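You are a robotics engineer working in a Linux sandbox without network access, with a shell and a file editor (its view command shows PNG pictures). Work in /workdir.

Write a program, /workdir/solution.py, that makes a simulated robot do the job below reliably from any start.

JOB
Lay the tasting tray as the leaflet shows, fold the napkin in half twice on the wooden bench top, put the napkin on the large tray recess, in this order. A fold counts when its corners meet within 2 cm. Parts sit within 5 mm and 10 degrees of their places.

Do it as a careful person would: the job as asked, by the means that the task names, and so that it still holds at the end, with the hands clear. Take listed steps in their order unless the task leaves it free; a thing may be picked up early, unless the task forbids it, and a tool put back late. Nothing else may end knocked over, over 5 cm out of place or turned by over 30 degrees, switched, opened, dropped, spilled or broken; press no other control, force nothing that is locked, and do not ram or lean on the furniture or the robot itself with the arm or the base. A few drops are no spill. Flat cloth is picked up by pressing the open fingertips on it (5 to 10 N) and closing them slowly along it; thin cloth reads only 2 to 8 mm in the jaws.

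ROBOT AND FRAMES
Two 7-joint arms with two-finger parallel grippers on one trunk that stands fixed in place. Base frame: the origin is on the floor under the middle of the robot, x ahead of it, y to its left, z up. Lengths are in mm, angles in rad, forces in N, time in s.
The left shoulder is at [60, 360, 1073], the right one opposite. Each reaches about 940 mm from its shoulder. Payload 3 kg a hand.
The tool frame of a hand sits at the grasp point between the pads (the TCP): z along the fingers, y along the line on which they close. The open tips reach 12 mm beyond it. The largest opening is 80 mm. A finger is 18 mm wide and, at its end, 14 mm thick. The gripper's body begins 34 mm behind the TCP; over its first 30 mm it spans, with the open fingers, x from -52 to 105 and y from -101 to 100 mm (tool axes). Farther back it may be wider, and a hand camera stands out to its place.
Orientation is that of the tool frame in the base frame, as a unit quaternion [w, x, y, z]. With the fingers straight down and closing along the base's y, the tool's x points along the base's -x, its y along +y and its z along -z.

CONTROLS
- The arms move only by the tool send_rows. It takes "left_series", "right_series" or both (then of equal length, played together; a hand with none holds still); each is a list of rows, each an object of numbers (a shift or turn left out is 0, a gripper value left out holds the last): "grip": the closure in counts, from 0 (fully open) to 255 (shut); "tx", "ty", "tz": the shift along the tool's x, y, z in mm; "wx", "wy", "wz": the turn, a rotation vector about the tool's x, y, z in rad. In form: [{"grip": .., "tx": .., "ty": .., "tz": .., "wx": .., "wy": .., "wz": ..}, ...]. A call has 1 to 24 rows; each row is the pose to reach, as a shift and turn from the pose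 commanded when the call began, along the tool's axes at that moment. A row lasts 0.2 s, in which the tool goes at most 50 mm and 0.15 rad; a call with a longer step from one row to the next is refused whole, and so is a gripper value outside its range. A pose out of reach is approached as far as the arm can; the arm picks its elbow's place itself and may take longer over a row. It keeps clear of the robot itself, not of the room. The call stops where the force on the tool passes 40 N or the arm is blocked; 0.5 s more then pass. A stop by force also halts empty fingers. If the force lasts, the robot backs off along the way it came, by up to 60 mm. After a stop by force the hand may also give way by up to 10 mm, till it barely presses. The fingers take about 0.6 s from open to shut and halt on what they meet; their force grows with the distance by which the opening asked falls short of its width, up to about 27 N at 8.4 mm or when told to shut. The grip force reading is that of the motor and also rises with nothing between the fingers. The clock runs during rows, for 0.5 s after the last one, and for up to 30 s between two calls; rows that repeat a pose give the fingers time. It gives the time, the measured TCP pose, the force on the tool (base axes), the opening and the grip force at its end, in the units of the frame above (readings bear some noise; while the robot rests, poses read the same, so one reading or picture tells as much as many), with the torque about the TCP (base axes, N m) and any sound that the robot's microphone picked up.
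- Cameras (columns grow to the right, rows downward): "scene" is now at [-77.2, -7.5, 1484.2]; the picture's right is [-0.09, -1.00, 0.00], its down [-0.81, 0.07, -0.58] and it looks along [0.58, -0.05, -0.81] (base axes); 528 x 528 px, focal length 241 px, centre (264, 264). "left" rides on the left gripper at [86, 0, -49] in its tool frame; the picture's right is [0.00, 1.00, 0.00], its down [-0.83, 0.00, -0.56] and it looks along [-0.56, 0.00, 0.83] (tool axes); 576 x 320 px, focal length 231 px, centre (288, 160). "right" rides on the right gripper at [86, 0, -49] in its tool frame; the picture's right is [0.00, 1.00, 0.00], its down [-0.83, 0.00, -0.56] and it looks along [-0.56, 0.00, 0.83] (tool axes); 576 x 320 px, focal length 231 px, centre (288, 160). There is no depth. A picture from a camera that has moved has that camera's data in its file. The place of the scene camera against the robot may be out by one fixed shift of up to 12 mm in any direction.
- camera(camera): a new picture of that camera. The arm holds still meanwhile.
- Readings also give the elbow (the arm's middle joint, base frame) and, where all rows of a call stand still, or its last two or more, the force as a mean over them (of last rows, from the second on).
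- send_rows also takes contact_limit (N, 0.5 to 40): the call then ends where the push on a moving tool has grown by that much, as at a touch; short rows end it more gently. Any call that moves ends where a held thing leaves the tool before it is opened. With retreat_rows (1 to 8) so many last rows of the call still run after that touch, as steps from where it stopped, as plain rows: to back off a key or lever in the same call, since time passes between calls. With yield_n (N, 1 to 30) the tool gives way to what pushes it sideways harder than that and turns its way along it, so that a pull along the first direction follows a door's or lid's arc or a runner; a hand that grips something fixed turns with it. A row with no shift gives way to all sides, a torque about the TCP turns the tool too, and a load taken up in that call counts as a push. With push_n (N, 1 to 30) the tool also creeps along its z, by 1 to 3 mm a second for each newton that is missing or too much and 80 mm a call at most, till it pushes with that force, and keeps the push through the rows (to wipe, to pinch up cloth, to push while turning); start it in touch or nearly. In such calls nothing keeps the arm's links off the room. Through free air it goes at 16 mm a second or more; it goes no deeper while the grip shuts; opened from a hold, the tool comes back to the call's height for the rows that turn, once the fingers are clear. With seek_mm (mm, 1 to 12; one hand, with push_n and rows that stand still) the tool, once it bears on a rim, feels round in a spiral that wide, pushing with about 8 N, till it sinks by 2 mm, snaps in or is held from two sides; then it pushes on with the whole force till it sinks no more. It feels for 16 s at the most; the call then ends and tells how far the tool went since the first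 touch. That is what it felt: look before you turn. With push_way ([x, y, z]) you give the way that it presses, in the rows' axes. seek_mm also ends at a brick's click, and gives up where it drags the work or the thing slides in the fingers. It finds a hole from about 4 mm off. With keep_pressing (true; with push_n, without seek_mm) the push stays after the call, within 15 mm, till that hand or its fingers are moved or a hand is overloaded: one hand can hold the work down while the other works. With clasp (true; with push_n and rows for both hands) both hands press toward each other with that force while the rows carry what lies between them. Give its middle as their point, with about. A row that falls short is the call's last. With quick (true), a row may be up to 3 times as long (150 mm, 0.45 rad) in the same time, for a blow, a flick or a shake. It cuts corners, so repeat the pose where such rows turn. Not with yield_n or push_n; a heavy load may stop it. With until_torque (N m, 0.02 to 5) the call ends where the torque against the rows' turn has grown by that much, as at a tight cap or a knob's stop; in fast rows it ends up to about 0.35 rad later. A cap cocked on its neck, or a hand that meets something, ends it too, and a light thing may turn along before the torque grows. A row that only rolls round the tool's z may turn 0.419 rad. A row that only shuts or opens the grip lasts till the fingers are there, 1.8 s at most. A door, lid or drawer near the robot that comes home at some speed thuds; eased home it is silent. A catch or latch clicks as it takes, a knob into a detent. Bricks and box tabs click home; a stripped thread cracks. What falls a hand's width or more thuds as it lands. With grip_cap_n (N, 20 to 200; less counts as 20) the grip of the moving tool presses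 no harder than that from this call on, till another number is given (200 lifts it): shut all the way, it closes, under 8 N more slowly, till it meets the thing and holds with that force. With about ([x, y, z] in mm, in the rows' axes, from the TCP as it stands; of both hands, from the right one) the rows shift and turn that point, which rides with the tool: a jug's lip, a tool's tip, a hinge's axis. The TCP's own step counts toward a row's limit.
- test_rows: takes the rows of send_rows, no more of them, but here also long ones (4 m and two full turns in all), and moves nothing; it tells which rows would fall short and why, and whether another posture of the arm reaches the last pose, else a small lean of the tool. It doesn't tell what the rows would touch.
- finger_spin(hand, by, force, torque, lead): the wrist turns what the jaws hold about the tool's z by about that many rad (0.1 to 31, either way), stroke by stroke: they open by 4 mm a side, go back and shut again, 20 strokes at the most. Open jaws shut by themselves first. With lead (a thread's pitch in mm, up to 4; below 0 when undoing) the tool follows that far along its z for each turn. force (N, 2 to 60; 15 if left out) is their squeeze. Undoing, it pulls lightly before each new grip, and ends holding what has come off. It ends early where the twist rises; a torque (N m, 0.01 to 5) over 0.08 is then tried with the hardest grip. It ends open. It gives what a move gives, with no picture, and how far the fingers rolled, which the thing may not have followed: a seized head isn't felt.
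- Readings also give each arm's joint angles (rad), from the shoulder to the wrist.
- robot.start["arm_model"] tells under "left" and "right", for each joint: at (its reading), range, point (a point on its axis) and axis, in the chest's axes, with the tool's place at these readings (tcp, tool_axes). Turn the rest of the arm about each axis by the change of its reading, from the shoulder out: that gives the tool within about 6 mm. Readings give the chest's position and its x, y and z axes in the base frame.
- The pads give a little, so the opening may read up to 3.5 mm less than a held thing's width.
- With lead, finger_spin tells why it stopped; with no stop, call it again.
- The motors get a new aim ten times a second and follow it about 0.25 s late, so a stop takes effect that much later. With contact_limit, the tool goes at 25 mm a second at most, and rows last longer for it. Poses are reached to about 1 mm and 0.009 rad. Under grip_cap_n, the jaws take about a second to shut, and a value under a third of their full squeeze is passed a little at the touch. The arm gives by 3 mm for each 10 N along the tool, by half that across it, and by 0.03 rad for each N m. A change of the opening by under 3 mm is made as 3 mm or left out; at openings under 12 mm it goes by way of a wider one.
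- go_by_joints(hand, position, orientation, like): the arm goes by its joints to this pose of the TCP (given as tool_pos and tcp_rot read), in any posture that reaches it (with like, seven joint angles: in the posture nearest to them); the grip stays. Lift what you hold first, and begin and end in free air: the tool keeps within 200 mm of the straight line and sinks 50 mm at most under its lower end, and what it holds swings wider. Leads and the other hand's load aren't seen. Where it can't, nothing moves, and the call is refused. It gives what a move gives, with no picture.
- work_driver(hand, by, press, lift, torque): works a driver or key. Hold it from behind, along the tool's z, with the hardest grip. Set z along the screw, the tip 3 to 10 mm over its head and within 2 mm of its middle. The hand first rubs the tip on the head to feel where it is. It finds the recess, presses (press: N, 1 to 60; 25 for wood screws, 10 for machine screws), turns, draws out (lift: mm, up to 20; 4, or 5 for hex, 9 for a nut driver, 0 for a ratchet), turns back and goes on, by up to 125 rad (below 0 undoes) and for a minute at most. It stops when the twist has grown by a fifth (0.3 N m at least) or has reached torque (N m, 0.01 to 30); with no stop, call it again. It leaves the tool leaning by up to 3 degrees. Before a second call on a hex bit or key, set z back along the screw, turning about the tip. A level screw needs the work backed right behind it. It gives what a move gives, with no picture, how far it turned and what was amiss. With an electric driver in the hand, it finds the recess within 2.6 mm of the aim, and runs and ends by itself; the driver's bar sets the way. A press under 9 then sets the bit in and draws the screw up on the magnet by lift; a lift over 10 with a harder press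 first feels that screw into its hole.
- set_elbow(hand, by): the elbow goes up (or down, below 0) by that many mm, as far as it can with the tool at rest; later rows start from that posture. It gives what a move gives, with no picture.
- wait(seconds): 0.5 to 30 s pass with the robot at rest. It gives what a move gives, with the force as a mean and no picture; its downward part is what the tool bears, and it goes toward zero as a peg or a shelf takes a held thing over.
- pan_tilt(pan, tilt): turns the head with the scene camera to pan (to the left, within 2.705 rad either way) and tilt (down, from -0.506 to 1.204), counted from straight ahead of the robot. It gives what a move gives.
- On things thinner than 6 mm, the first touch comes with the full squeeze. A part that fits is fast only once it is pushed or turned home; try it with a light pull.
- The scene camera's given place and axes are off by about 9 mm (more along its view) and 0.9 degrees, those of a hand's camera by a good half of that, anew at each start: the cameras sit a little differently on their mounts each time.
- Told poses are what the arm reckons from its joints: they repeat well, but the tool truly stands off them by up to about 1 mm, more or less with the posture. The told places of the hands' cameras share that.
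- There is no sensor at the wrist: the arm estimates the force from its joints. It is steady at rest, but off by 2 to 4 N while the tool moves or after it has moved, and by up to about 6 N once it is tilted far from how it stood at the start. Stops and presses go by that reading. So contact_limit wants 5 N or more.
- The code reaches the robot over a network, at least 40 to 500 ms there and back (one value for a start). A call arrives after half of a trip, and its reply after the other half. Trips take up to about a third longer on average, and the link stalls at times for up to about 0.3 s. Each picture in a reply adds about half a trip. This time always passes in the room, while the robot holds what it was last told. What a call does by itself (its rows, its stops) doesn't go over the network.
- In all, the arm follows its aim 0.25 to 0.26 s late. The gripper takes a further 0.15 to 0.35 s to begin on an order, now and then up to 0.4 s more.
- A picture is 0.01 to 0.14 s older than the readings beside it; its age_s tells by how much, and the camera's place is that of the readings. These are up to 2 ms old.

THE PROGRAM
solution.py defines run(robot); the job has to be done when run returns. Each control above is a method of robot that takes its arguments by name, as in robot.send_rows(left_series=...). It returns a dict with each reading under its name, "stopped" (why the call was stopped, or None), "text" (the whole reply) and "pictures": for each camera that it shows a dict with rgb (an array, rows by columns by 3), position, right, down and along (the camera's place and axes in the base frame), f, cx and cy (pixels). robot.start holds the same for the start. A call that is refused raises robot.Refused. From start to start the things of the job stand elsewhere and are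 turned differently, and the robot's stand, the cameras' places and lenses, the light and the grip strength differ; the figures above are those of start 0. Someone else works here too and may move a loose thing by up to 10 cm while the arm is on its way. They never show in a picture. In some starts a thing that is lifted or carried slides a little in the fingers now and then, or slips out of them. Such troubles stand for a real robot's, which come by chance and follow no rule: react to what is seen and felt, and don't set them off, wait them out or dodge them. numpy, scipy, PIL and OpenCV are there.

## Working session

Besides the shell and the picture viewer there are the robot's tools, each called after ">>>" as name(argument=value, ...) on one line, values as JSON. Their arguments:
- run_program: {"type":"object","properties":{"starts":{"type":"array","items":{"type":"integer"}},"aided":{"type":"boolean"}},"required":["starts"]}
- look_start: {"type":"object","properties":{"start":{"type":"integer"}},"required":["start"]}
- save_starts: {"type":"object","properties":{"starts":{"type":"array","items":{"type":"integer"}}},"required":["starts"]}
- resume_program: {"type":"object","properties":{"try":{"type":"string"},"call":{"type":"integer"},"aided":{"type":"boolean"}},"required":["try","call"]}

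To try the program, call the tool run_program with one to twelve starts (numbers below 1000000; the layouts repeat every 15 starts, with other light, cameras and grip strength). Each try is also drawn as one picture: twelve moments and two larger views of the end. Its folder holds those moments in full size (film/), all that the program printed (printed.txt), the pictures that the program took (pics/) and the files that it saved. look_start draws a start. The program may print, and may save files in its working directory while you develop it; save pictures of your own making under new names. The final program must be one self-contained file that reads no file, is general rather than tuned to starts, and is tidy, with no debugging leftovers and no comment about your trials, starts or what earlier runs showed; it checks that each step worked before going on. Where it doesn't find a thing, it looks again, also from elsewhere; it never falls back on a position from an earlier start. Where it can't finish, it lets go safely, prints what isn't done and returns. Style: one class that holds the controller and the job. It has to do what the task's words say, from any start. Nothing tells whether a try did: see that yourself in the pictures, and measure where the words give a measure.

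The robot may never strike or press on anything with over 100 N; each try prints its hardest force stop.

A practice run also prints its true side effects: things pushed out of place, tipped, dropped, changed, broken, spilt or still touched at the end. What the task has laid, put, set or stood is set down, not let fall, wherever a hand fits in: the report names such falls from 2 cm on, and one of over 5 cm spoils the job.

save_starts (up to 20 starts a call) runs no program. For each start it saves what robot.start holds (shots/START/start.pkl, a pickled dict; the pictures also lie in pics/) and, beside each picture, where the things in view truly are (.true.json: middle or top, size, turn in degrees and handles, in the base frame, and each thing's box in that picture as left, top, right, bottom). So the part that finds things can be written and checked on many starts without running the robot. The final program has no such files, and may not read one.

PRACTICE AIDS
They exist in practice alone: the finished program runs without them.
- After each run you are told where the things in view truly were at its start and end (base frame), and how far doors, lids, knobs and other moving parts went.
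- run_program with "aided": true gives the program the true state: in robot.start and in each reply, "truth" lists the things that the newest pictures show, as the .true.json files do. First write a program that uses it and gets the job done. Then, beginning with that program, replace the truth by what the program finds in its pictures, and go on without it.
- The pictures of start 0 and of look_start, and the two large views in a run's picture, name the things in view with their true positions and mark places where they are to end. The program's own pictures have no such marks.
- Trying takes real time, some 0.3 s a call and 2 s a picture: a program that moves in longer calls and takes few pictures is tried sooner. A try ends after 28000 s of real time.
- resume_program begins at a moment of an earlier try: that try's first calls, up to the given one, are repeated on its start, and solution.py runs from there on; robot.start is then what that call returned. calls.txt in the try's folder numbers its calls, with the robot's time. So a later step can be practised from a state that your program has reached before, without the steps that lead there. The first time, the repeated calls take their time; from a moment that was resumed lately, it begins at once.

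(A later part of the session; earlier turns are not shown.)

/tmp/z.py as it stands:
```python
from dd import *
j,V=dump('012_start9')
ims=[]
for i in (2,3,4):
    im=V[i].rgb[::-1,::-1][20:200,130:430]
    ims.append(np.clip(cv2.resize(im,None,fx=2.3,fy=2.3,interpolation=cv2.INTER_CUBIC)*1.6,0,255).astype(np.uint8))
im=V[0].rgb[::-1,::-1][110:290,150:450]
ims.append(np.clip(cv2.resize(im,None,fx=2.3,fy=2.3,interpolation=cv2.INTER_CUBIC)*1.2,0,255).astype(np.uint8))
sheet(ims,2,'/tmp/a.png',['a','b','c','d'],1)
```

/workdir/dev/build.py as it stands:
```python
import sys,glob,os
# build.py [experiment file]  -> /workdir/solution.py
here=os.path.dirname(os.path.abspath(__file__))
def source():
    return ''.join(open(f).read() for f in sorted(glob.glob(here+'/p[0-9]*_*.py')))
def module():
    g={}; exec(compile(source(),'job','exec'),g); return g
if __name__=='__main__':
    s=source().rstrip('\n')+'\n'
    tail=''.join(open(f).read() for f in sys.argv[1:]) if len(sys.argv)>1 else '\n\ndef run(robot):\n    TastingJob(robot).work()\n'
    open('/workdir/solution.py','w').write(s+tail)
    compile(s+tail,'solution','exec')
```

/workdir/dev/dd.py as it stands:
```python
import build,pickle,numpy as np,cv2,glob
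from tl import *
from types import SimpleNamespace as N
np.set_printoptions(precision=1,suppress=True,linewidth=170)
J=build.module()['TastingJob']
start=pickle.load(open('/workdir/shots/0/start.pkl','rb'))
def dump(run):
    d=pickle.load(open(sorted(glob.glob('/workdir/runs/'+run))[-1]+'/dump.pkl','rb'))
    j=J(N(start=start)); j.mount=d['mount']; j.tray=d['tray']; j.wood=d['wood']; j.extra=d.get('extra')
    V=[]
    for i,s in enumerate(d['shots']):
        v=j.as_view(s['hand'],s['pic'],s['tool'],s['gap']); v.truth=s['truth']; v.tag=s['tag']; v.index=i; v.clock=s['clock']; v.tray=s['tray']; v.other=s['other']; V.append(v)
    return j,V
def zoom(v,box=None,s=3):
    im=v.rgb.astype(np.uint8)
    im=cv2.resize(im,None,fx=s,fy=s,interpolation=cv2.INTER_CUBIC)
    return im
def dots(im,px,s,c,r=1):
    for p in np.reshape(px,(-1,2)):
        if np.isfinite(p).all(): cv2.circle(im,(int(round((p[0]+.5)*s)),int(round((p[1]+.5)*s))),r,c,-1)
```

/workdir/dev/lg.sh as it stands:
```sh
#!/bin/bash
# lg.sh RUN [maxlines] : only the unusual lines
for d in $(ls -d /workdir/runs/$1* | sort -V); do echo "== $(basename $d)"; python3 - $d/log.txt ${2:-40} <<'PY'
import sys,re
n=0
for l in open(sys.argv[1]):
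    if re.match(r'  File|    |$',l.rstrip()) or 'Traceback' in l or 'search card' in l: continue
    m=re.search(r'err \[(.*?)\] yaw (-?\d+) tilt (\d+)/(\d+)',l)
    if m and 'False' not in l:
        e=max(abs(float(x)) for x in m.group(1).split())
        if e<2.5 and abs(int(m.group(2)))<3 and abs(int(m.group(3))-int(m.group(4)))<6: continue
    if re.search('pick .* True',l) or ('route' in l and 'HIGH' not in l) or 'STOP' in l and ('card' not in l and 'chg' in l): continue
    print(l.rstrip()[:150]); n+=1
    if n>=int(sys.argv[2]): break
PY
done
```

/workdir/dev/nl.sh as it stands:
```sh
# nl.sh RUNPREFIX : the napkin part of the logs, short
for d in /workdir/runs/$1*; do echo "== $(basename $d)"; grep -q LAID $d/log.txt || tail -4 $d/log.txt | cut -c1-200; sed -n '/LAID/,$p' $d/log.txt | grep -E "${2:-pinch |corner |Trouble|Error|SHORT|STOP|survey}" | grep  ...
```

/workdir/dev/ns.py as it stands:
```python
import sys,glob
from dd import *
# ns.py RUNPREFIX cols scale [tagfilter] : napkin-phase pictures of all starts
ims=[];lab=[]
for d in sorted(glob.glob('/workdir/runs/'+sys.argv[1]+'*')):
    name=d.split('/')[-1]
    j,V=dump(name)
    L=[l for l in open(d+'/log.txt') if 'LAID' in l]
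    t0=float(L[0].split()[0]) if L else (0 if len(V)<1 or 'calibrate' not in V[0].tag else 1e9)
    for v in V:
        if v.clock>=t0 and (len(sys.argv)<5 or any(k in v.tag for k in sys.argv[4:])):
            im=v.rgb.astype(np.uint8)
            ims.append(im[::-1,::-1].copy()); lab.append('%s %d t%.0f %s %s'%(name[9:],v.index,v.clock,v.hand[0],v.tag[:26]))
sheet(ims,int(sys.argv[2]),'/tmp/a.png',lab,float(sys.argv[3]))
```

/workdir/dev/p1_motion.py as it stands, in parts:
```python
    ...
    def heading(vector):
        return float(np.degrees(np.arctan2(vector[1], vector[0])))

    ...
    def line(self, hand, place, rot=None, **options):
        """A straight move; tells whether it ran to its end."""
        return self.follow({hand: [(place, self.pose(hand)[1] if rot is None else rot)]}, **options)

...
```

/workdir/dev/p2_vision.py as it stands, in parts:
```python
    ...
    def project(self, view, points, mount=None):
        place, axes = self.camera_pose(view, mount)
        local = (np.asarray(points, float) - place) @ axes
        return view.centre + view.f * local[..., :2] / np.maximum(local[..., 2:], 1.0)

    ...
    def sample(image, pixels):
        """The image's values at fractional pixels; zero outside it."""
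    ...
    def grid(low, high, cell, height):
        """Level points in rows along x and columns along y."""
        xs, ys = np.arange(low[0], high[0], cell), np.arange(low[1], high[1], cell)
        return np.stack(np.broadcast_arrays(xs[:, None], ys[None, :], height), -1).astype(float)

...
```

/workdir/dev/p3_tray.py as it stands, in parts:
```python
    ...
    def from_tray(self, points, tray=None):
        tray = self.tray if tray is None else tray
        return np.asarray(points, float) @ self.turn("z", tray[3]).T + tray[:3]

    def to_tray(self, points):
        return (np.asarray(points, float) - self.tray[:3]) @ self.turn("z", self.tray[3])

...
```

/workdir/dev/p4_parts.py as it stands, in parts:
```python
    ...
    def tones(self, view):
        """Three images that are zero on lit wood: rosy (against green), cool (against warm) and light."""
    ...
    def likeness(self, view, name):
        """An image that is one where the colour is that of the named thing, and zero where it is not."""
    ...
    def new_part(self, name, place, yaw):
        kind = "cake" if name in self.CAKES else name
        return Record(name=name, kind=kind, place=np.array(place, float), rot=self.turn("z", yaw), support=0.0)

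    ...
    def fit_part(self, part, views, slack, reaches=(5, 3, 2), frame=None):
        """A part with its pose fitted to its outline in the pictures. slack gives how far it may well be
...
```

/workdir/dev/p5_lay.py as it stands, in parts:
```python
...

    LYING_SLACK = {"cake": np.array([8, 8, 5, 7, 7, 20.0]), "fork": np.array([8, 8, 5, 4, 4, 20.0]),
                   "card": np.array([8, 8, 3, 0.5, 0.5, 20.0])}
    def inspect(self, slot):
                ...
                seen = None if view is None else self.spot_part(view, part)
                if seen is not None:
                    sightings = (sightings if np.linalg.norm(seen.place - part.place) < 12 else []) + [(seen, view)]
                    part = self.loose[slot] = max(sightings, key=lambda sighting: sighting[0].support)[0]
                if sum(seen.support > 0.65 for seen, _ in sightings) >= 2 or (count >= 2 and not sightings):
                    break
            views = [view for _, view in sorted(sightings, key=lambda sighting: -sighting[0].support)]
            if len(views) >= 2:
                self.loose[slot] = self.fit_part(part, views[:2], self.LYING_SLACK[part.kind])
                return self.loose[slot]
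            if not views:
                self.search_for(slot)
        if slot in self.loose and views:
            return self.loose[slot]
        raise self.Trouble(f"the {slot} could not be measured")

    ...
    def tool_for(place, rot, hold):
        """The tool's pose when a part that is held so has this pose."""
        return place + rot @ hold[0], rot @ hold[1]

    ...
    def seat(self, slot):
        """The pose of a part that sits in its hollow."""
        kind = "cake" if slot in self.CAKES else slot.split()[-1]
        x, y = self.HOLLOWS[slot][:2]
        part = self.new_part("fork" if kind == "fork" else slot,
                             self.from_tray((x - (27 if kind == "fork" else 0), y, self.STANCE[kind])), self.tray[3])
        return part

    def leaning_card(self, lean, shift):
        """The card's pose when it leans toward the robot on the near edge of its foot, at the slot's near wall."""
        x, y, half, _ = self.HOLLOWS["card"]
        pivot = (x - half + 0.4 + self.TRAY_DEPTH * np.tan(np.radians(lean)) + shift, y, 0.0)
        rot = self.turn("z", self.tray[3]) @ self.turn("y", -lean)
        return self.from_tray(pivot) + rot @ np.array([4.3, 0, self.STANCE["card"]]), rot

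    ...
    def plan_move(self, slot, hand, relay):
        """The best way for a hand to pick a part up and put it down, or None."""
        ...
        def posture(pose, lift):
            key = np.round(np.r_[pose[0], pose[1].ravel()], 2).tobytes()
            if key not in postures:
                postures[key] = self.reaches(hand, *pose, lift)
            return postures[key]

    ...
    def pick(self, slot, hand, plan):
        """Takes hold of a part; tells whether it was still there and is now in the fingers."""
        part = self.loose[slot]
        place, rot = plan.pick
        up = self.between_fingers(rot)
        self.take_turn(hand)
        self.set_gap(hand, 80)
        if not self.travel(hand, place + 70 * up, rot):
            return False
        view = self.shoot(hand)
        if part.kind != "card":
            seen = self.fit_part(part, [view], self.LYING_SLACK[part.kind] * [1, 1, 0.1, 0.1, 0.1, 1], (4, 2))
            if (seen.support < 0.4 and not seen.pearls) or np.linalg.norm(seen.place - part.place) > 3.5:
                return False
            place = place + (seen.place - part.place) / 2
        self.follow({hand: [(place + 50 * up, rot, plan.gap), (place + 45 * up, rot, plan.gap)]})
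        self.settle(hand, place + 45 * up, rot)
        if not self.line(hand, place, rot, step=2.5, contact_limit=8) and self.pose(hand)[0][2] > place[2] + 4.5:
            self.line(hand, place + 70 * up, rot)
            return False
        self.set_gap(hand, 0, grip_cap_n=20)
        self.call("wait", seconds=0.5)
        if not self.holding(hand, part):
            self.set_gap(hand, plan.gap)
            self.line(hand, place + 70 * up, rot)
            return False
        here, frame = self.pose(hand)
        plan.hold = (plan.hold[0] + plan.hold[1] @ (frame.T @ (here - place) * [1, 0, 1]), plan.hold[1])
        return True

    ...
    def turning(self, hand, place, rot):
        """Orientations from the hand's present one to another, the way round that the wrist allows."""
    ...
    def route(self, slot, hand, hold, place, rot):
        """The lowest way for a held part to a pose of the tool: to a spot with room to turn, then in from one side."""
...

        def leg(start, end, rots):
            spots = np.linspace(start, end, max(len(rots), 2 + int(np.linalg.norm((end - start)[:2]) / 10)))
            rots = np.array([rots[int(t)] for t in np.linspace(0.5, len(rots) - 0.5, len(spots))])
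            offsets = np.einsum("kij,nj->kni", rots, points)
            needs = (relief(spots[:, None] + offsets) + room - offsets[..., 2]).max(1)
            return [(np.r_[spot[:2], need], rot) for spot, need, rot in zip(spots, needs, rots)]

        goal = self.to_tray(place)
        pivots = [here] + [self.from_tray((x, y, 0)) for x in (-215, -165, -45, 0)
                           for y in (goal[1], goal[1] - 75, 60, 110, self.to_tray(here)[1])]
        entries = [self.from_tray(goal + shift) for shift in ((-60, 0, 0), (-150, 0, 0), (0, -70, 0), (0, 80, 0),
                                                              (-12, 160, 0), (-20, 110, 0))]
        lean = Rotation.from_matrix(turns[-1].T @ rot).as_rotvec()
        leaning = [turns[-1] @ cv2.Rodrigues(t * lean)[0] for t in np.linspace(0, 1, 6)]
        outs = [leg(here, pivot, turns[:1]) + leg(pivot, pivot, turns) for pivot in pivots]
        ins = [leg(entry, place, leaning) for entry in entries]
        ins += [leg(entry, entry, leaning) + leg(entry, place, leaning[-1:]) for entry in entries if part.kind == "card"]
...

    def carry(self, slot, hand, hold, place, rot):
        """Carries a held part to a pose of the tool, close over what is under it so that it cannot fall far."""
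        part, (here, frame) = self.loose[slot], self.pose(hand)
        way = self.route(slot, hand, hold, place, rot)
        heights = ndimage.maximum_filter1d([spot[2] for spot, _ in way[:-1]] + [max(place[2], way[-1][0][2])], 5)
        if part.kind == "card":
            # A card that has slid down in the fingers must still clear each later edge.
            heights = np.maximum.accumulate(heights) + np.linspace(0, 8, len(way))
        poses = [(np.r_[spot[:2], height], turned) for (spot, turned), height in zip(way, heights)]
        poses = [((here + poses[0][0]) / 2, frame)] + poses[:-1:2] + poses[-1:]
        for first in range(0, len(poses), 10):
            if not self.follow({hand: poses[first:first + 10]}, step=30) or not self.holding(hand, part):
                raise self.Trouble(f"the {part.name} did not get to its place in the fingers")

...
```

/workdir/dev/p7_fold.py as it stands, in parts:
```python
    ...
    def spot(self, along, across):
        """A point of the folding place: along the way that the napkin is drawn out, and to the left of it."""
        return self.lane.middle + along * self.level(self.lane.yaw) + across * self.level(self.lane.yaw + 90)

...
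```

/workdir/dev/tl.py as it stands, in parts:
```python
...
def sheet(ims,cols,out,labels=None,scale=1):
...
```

```bash
cd /workdir/dev; ./lg.sh 019 30; grep -h route ../runs/019_start3/log.txt
```

```text
== 019_start0
72   carried lemon 38.8 err [-1.   0.1 11.8] yaw -0 tilt 1/0
79   STOP row 16 (right hand): F changed by as mu z [(784.3, [-2.9, -0.2, -0.6])]
89   HOLD changed lemon [0.3 0.  6.1] [ 0.3  0.  19.5]
252 TROUBLE there is no way to carry the raspberry
256   STOP row 2 (left hand): F changed by as much z [(763.3, [0.5, -0.4, 1.6])]
307 TROUBLE there is no way to carry the raspberry
312   STOP row 2 (left hand): F changed by as much z [(763.7, [1.7, 0.0, 2.1])]
363 TROUBLE there is no way to carry the raspberry
368   STOP row 2 (left hand): F changed by as much z [(763.3, [1.1, -0.3, 2.3])]
420 TROUBLE there is no way to carry the raspberry
424   STOP row 2 (left hand): F changed by as much z [(762.6, [-0.2, 0.0, 1.5])]
469 TROUBLE there is no way to carry the raspberry
474   STOP row 2 (left hand): F changed by as much z [(763.8, [0.1, -0.7, 2.2])]
518 TROUBLE there is no way to carry the raspberry
522   STOP row 2 (left hand): F changed by as much z [(763.7, [-0.5, -0.8, 0.8])]
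565 TROUBLE there is no way to carry the raspberry
570   STOP row 2 (left hand): F changed by as much z [(763.2, [0.2, -1.2, 2.4])]
<run_path>.TastingJob.Trouble: the raspberry does not sit in its place
== 019_start2
390   STOP row 13 (right hand): F changed by as mu z [(799.0, [-1.8, 1.1, 2.6])]
395   card before release [  69.1 -100.3   33.4] 18 [  63.9 -100.2   47.5]
545 LAID
== 019_start3
191   carried pistachio 39.5 err [0.2 0.4 3.6] yaw -1 tilt 1/0
199   STOP row 22 (right hand): F changed by as mu z [(777.3, [-1.9, -0.3, -0.4])]
209   HOLD changed pistachio [-0.3  0.   6.5] [-0.3  0.  13.4]
291   route card 69 top 50 HIGH cpu 1.4
312   STOP row 12 (right hand): F changed by as mu z [(799.5, [-0.6, 0.0, -1.4])]
316   card before release [  67.1 -100.8   35.1] 18 [  62.8 -100.4   49. ]
430 LAID
== 019_start7
145   STOP row 22 (right hand): F changed by as mu z [(773.9, [0.5, -1.4, 1.6])]
299   route card 58 top 50 HIGH cpu 1.2
319   STOP row 12 (right hand): F changed by as mu z [(799.2, [1.6, -0.6, -0.5])]
323   card before release [  68.1 -100.    34.1] 17 [  63.7 -100.3   48.2]
438 LAID
== 019_start12
291   route card 69 top 49 HIGH cpu 2.1
310   STOP row 12 (right hand): F changed by as mu z [(798.2, [1.5, -0.5, 1.0])]
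314   card before release [  67.4 -100.3   33.7] 17 [ 63.6 -99.5  47.2]
419 seated outer fork False [ 0.  -0.2 -2.7] 0.56 err [ 1.2 -0.4 -3.4] yaw 0 tilt 0/0
430 LAID
== 019_start14
148   carried raspberry 39.9 err [-0.5  2.5  0.3] yaw -0 tilt 0/0
342   route card 72 top 51 HIGH cpu 2.4
366   STOP row 12 (right hand): F changed by as mu z [(799.1, [-0.8, 0.0, 0.5])]
370   card before release [ 68.  -99.7  34.2] 18 [ 63.5 -99.9  47.8]
392 inspect inner fork [ 597.  -380.2  744.7] 0.91 err [ 0.3 -0.7 -2. ] yaw 0 tilt 0/6
409   STOP row 18 (right hand): F changed by as mu z [(755.8, [-0.5, 0.0, 0.8])]
443 inspect outer fork [ 671.3 -414.7  745.3] 0.93 err [-0.   0.5 -0.3] yaw 1 tilt 0/12
456   STOP row 18 (right hand): F changed by as mu z [(758.8, [-1.6, -0.7, 1.8])]
489 seated card True [1.5 0.2 2.4] 0.57 err [ 0.  -0.3  2.5] yaw -1 tilt 0/2
489 seated outer fork False [ 0.2  0.1 -2.9] 0.54 err [ 0.8 -1.  -2.6] yaw 1 tilt 0/1
501 LAID
66   route lemon 49 top 34  cpu 0.2
132   route raspberry 52 top 34  cpu 0.2
185   route pistachio 24 top 34  cpu 0.1
238   route chocolate 34 top 34  cpu 0.2
291   route card 69 top 50 HIGH cpu 1.4
352   route inner fork 38 top 20  cpu 0.2
398   route outer fork 33 top 18  cpu 0.2
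```

```bash
cd /workdir/dev; grep -E "raspberry" ../runs/019_start0/log.txt | head -4; python3 - <<'EOF'
from dd import *
import json,re
j,V=dump('019_start0')
v=[v for v in V if v.tag.startswith('carry') and v.hand=='left'][0]
print(v.tool[0], j.heading(-v.tool[1][:,0]))
p,R=v.tool
q=j.posture('left',p,R); print(q)
j.state=dict(j.state); j.state['left_joint angles']=q; j.pose=lambda h:(p,R)
part=j.new_part('raspberry',(702,166,758),-60); j.loose={'raspberry':part}
for h in j.HANDS:
    pl=j.plan_move('raspberry',h,True); print(h,pl and (pl.cost,pl.pick[0],j.heading(pl.pick[1][:,1])-90,pl.end[0],j.heading(pl.end[1][:,1])-90,pl.hold[0],j.posture(h,*pl.end)))
pl=j.plan_move('raspberry','left',True)
p,R=pl.pick; q=j.posture('left',p,R); j.state['left_joint angles']=q; print(q)
T=j.turning('left',pl.end[0]+27*j.UP,pl.end[1]); print([round(j.heading(t[:,1])-90) for t in T])
a=q
for t in T:
    a=j.posture('left',p+30*j.UP,t,a); print(a)
    if a is None: break
EOF
```

```text
223 inspect raspberry [701.6 166.1 757.6] 0.94 err [-0.4  0.1 -0.4] yaw 0 tilt 0/3
252 pick raspberry left True cost 8.0 [-0.1  0.   5.8] pitch -16 lean 0 gap 39.1 16.6
252   carried raspberry 39.1 err [ 1.1  0.3 -0.5] yaw 0 tilt 0/0
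252 TROUBLE there is no way to carry the raspberry
[702.  167.2 763.3] -149.56384679924835
[ 0.2  0.9  0.1  1.5  0.1  1.  -2.5]
left (6.0, array([702., 166., 764.]), -59.999999999999986, array([ 731.4, -136.6,  771.8]), 0.0, array([0., 0., 6.]), array([ 0.7,  1.4, -0.1,  0.7, -0.1,  0.9,  0.8]))
right (6.0, array([702., 166., 764.]), 30.000000000000014, array([ 731.4, -136.6,  771.8]), 90.0, array([0., 0., 6.]), array([ 0.1,  0.9,  0.2,  1.6,  0.2,  0.6, -1.5]))
[ 0.1  0.8  0.2  1.8  0.2  0.3 -1. ]
[-60, -48, -36, -24, -12, 0]
[ 0.1  0.7  0.2  1.9  0.2  0.4 -1. ]
[ 0.2  0.7  0.1  1.9  0.2  0.3 -0.8]
[ 0.2  0.7  0.1  1.9  0.1  0.3 -0.5]
[ 0.3  0.7  0.   1.9  0.1  0.2 -0.2]
[ 0.3  0.7 -0.   1.9  0.   0.2  0.1]
[ 0.4  0.7 -0.1  1.9 -0.1  0.3  0.4]
```

```bash
cd /workdir/dev; python3 - <<'EOF'
s=open('p5_lay.py').read()
a=s.index('        goal = self.to_tray(place)\n        pivots')
b=s.index('    def carry(self')
s=s[:a]+'''        def within_reach(way):
            return all(self.posture(hand, *way[k]) is not None for k in {0, len(way) // 2, -1})

        goal, lean = self.to_tray(place), Rotation.from_matrix(turns[-1].T @ rot).as_rotvec()
        leaning = [turns[-1] @ cv2.Rodrigues(t * lean)[0] for t in np.linspace(0, 1, 6)]
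        pivots = [here] + [self.from_tray((x, y, 0)) for x in (-215, -165, -45, 0)
                           for y in (goal[1], goal[1] - 75, 60, 110, self.to_tray(here)[1])]
        outs = [leg(here, pivot, turns[:1]) + spin for pivot in pivots if within_reach(spin := leg(pivot, pivot, turns))]
        ways = [leg(here, place, turns + leaning)]
        for shift in ((0, 0, 0), (-60, 0, 0), (-150, 0, 0), (0, -70, 0), (0, 80, 0), (0, 125, 0), (-20, 125, 0)):
            entry = self.from_tray(goal + shift)
            for before, after in [(leaning, leaning[-1:])] + [(leaning[:1], leaning)] * (part.kind == "card"):
                last = leg(entry, place, after)
                if within_reach(last):
                    ways += [out + leg(out[-1][0], entry, before) + last for out in outs]

        def cost(way):
            heights = np.array([spot[2] for spot, _ in way]) - self.bench - hold[0][2] - self.STANCE[part.kind]
            slants = [1 - (turned @ hold[1].T)[2, 2] for _, turned in way]
            return heights.max() + np.sum(heights + 10) / 120 + 6 * np.sum(slants)

        return min(ways, key=cost)

'''+s[b:]
s=s.replace('''self.fit_part(part, views[:2], self.LYING_SLACK[part.kind])''','''self.fit_part(part, views[:2], self.LYING_SLACK[part.kind], frame=part.rot)''')
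s=s.replace('''"fork": np.array([8, 8, 5, 4, 4, 20.0]),''','''"fork": np.array([8, 8, 4, 0.3, 4, 20.0]),''')
s=s.replace('''self.LYING_SLACK[part.kind] * [1, 1, 0.1, 0.1, 0.1, 1], (4, 2))''','''self.LYING_SLACK[part.kind] * [1, 1, 0.1, 0.1, 0.1, 1], (4, 2))''')
s=s.replace('''        if not self.line(hand, place, rot, step=2.5, contact_limit=8) and''','''        if not self.line(hand, place, rot, step=2.5, contact_limit=8) and''')
open('p5_lay.py','w').write(s)
EOF
cat > t_route.py <<'EOF'
from dd import *
import time
j,V=dump('019_start3')
j.state=dict(j.state)
j.laid={s:j.seat(s) for s in j.CAKES}
part=j.new_part('card',(618,234,777.7),-23); 
for place,yaw in (((618,234,777.7),-23),((586,122,777.7),-3),(j.from_tray((-70,60,37.7)),0)):
    j.loose={'card':j.new_part('card',place,yaw)}
    for hand,relay in (('right',False),('left',True)):
        pl=j.plan_move('card',hand,relay)
        if not pl: continue
        p,R=pl.pick; j.state[hand+'_joint angles']=j.posture(hand,p,R); j.pose=lambda h:(p,R)
        if pl.lean: a,b=j.leaning_card(pl.lean,2.5)
        else: a,b=pl.goal
        t=time.time(); w=j.route('card',hand,pl.hold,*j.tool_for(a+32*b[:,2],b,pl.hold))
        print(hand,'%.1fs'%(time.time()-t),[(*j.to_tray(s)[:2].round().astype(int).tolist(),round(s[2]-j.bench-pl.hold[0][2]-37.7),round(np.degrees(np.arccos(min(1,(r@pl.hold[1].T)[2,2]))))) for s,r in w[::6]])
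EOF
python3 t_route.py
```

```text
right 0.6s [(-215, 440, 14, 0), (-182, 390, 14, 0), (-150, 341, 14, 0), (-118, 291, 14, 0), (-86, 242, 19, 0), (-54, 192, 19, 0), (-21, 143, 19, 0), (0, 110, 19, 0), (15, 75, 19, 3), (38, 23, 19, 10), (58, -20, 18, 17), (58, -80, 18, 17)]
left 0.6s [(-215, 440, 14, 0), (-193, 384, 14, 0), (-172, 329, 14, 0), (-151, 273, 14, 0), (-130, 217, 19, 0), (-109, 162, 19, 0), (-88, 106, 19, 0)]
right 0.6s [(-242, 327, 14, 0), (-198, 287, 14, 0), (-154, 248, 14, 0), (-110, 208, 19, 0), (-66, 169, 19, 0), (-22, 130, 19, 0), (0, 110, 19, 0), (23, 58, 19, 7), (46, 6, 18, 14), (58, -40, 18, 17), (58, -100, 18, 17)]
left 0.5s [(-242, 327, 14, 0), (-210, 277, 14, 0), (-178, 227, 14, 0), (-145, 177, 14, 0), (-113, 127, 19, 0), (-81, 77, 19, 0)]
right 0.5s [(-70, 60, 19, 0), (-10, 60, 19, 0), (13, 48, 19, 7), (39, 15, 18, 17), (48, -42, 18, 17), (58, -100, 18, 17)]
left 0.5s [(-84, 59, 18, 17), (-75, 60, 19, 0)]
```

```bash
cd /workdir/dev; bash nl.sh 018 "pinch |corner |survey|see_corner" | cut -c1-170 | grep -v "^ *File\|raise\|    " | head -40; python3 ns.py 018 4 0.7 survey see_corner
```

```text
== 018_start0
<run_path>.TastingJob.Trouble: the card is out of reach

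== 018_start1
590 shot 70 left survey_napkin [[746,321,742],[732,242,749],[831,117,741],[781,278,761]] 0.25
604 pinch left True [773.6 143.7 753.7] yaw 42 pitch 0 gap 50 -> 2.7
626 corner [710. 240.9] 48 open 136 False
626 pinch right False [644.5 153.1 884.8] yaw 45 pitch -5 gap 44.0 -> 16.5
 j.take_two_corners(j.survey_napkin())
<run_path>.TastingJob.Trouble: the pinch at the napkin's first corner caught nothing
== 018_start11
477 shot 61 left survey_napkin [[828,339,741],[780,252,741],[849,113,742],[926,282,741]] 0.31
498 pinch left True [830.7 286.5 754.3] yaw -166 pitch -0 gap 50 -> 8.6
521 corner [816.2 298.8] 34 open 79 False
521 pinch right False [644.5 152.8 885.1] yaw 45 pitch -5 gap 44.0 -> 16.6
 j.take_two_corners(j.survey_napkin())
<run_path>.TastingJob.Trouble: the pinch at the napkin's first corner caught nothing
== 018_start14
<run_path>.TastingJob.Trouble: the inner fork does not sit in its place

== 018_start3
<run_path>.TastingJob.Trouble: the outer fork does not sit in its place

== 018_start5
442 shot 61 left survey_napkin [[796,202,742],[768,112,741],[843,-27,741],[853,147,745]] 0.27
458 pinch left True [769.1 179.4 756.5] yaw 26 pitch 0 gap 50 -> 6.2
477 corner [718.2 146.5] 15 open 82 False
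480 pinch right False [682.5 93.2 875.6] yaw 36 pitch -4 gap 44.0 -> 44.4
 j.take_two_corners(j.survey_napkin())
<run_path>.TastingJob.Trouble: the pinch at the napkin's first corner caught nothing
== 018_start7
<run_path>.TastingJob.Trouble: the inner fork could not be measured

== 018_start8
601 shot 68 left survey_napkin [[824,341,742],[795,259,741],[839,111,742],[912,281,741]] 0.26
616 pinch left True [800.5 178.5 754.4] yaw 17 pitch 0 gap 50 -> 2.8
638 corner [722.8 259.5] 19 open 93 False
638 pinch right False [644.7 152.7 884. ] yaw 45 pitch -5 gap 44.0 -> 16.5
 j.take_two_corners(j.survey_napkin())
<run_path>.TastingJob.Trouble: the pinch at the napkin's first corner caught nothing
```

View /tmp/a.png

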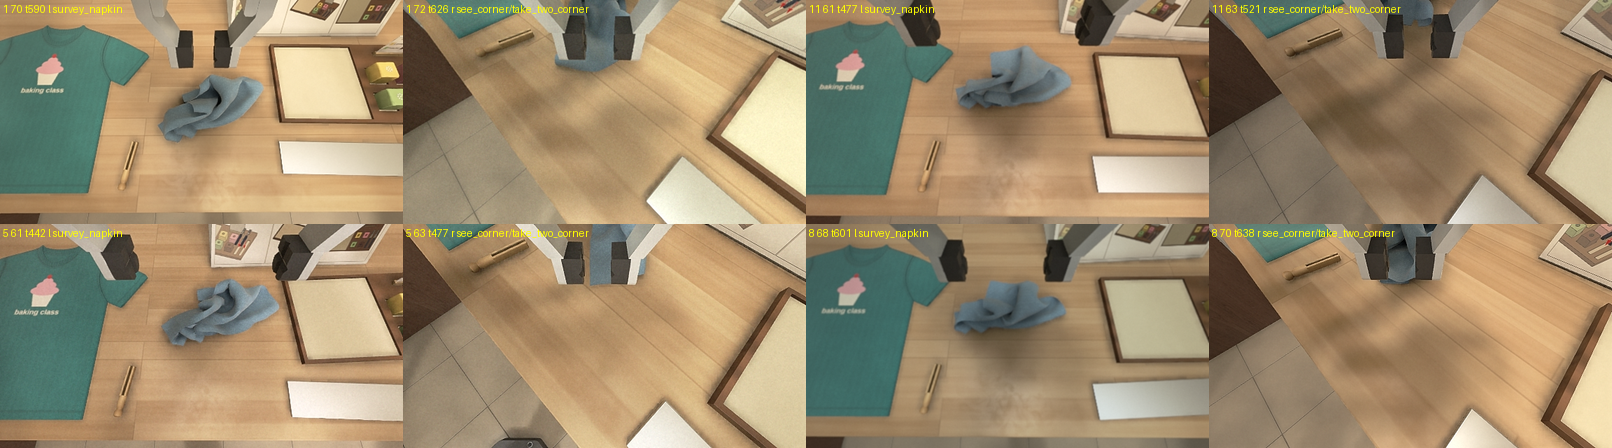

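```bash
cd /workdir/dev; cat z.py; cat > t_heap.py <<'EOF'
from dd import *
ims=[];lab=[]
for run in ['019_start%d'%k for k in (0,2,3,7,12,14)]+['018_start%d'%k for k in (1,5,8,11)]+['010_start%d'%k for k in (4,6,9,13)]:
    j,V=dump(run)
    v=[v for v in V if v.hand=='left'][0]
    T=[t for t in v.truth if t['name']=='napkin'][0]
    c=np.array(T['centre']); low=c[:2]-[150,180]
    P=j.grid(low,low+[300,360],1.,j.bench+2)
    im=np.clip(j.sample(v.rgb,j.project(v,P)),0,255).astype(np.uint8).copy()
    for k in T['own_corners']: cv2.circle(im,(int(k[1]-low[1]),int(k[0]-low[0])),4,(255,0,0) if k[2]<745 else (255,255,0),1)
    ims.append(im[::-1,::-1].copy()); lab.append(run)
sheet(ims,5,'/tmp/a.png',lab,0.9)
EOF
python3 t_heap.py
```

```text
from dd import *
import sys
# z.py run idx... : ortho views with outline
j,V=dump(sys.argv[1]); ims=[]
x0,x1,y0,y1,s=520,960,j.tray[1]+140,j.tray[1]+660,1.3
for i in sys.argv[2:]:
    v=V[int(i)]
    xs=x1-(np.arange(int((x1-x0)*s))+.5)/s; ys=y1-(np.arange(int((y1-y0)*s))+.5)/s
    X=np.stack(np.broadcast_arrays(xs[:,None],ys[None,:],j.bench+2),-1)
    im=np.clip(j.sample(v.rgb,j.project(v,X))*1.15,0,255).astype(np.uint8)
    P=lambda p:(int((y1-p[1])*s),int((x1-p[0])*s))
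    o=j.napkin_outline(v)
    if o:
        for p,k in zip(o.points[::4],o.sure[::4]): cv2.circle(im,P(p),0,(255,255,0) if k else (255,0,0),-1)
    for t in v.truth:
        if t['name']=='napkin':
            for k,c in enumerate(t['own_corners']):
                cv2.circle(im,P(c),3,(255,0,255),1); cv2.putText(im,'%d:%d'%(k,c[2]-740),P(np.array(c)+[3,-3,0]),0,0.4,(255,0,255))
    ims.append(grid(im,x0,x1,y0,y1,s))
sheet(ims,2 if len(ims)<5 else 3,'/tmp/a.png',sys.argv[2:],1 if len(ims)<5 else 0.7)
```

View /tmp/a.png

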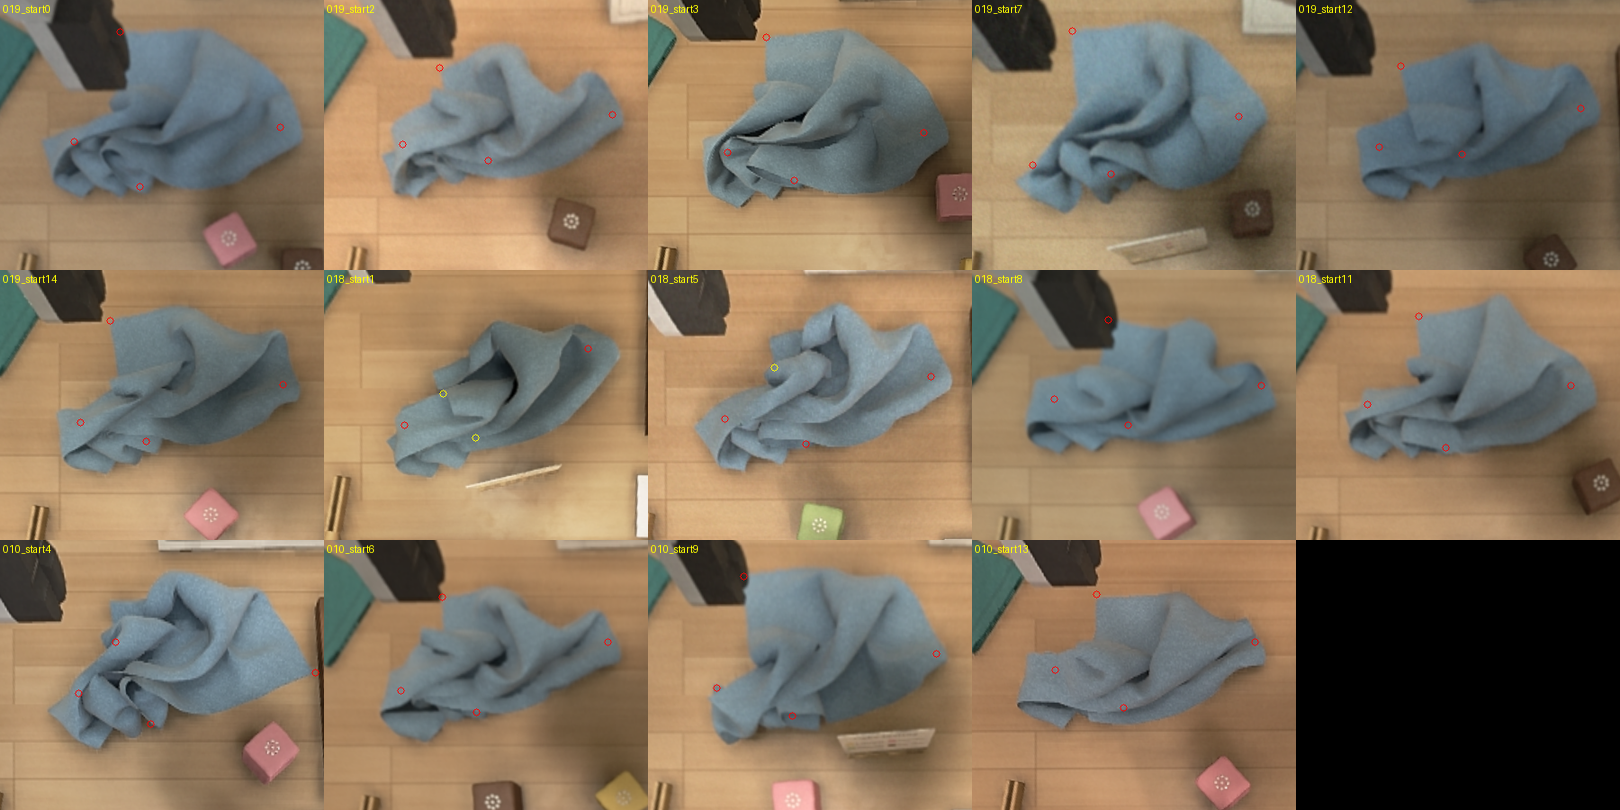

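```bash
cd /workdir/dev; cat > t_lane.py <<'EOF'
from dd import *
from scipy import ndimage
ims=[];lab=[]
for run,by in [('018_start1',370),('018_start5',270),('018_start8',370),('018_start11',370),('016_start9',370)]:
    j,V=dump(run)
    v=([v for v in V if 'survey' in v.tag] or V)[0]
    cells=j.grid(j.tray[:2]+[-340,60],j.tray[:2]+[200,760],2.,j.bench+2)
    px=j.project(v,cells); seen=j.sample(v.clear,px)>0.99
    T=j.sample(j.tones(v),px); rosy,cool,light=np.moveaxis(T,-1,0)
    nap=j.sample(j.likeness(v,'napkin'),px)>0.3
    nap=ndimage.binary_dilation(ndimage.binary_fill_holes(ndimage.binary_closing(ndimage.binary_opening(nap),iterations=3)),iterations=8)
    rough=np.abs(light-ndimage.median_filter(light,15))
    m=np.stack([np.abs(rosy)>0.07,np.abs(cool)>0.13,rough>0.2],-1)&(seen&~nap)[...,None]
    im=np.clip(j.sample(v.rgb,px),0,255).astype(np.uint8)
    ims+= [im[::-1,::-1].copy(),(m*255).astype(np.uint8)[::-1,::-1].copy()]; lab+=[run,'']
sheet(ims,4,'/tmp/a.png',lab,1.1)
EOF
python3 t_lane.py
```

```text
(no output)
```

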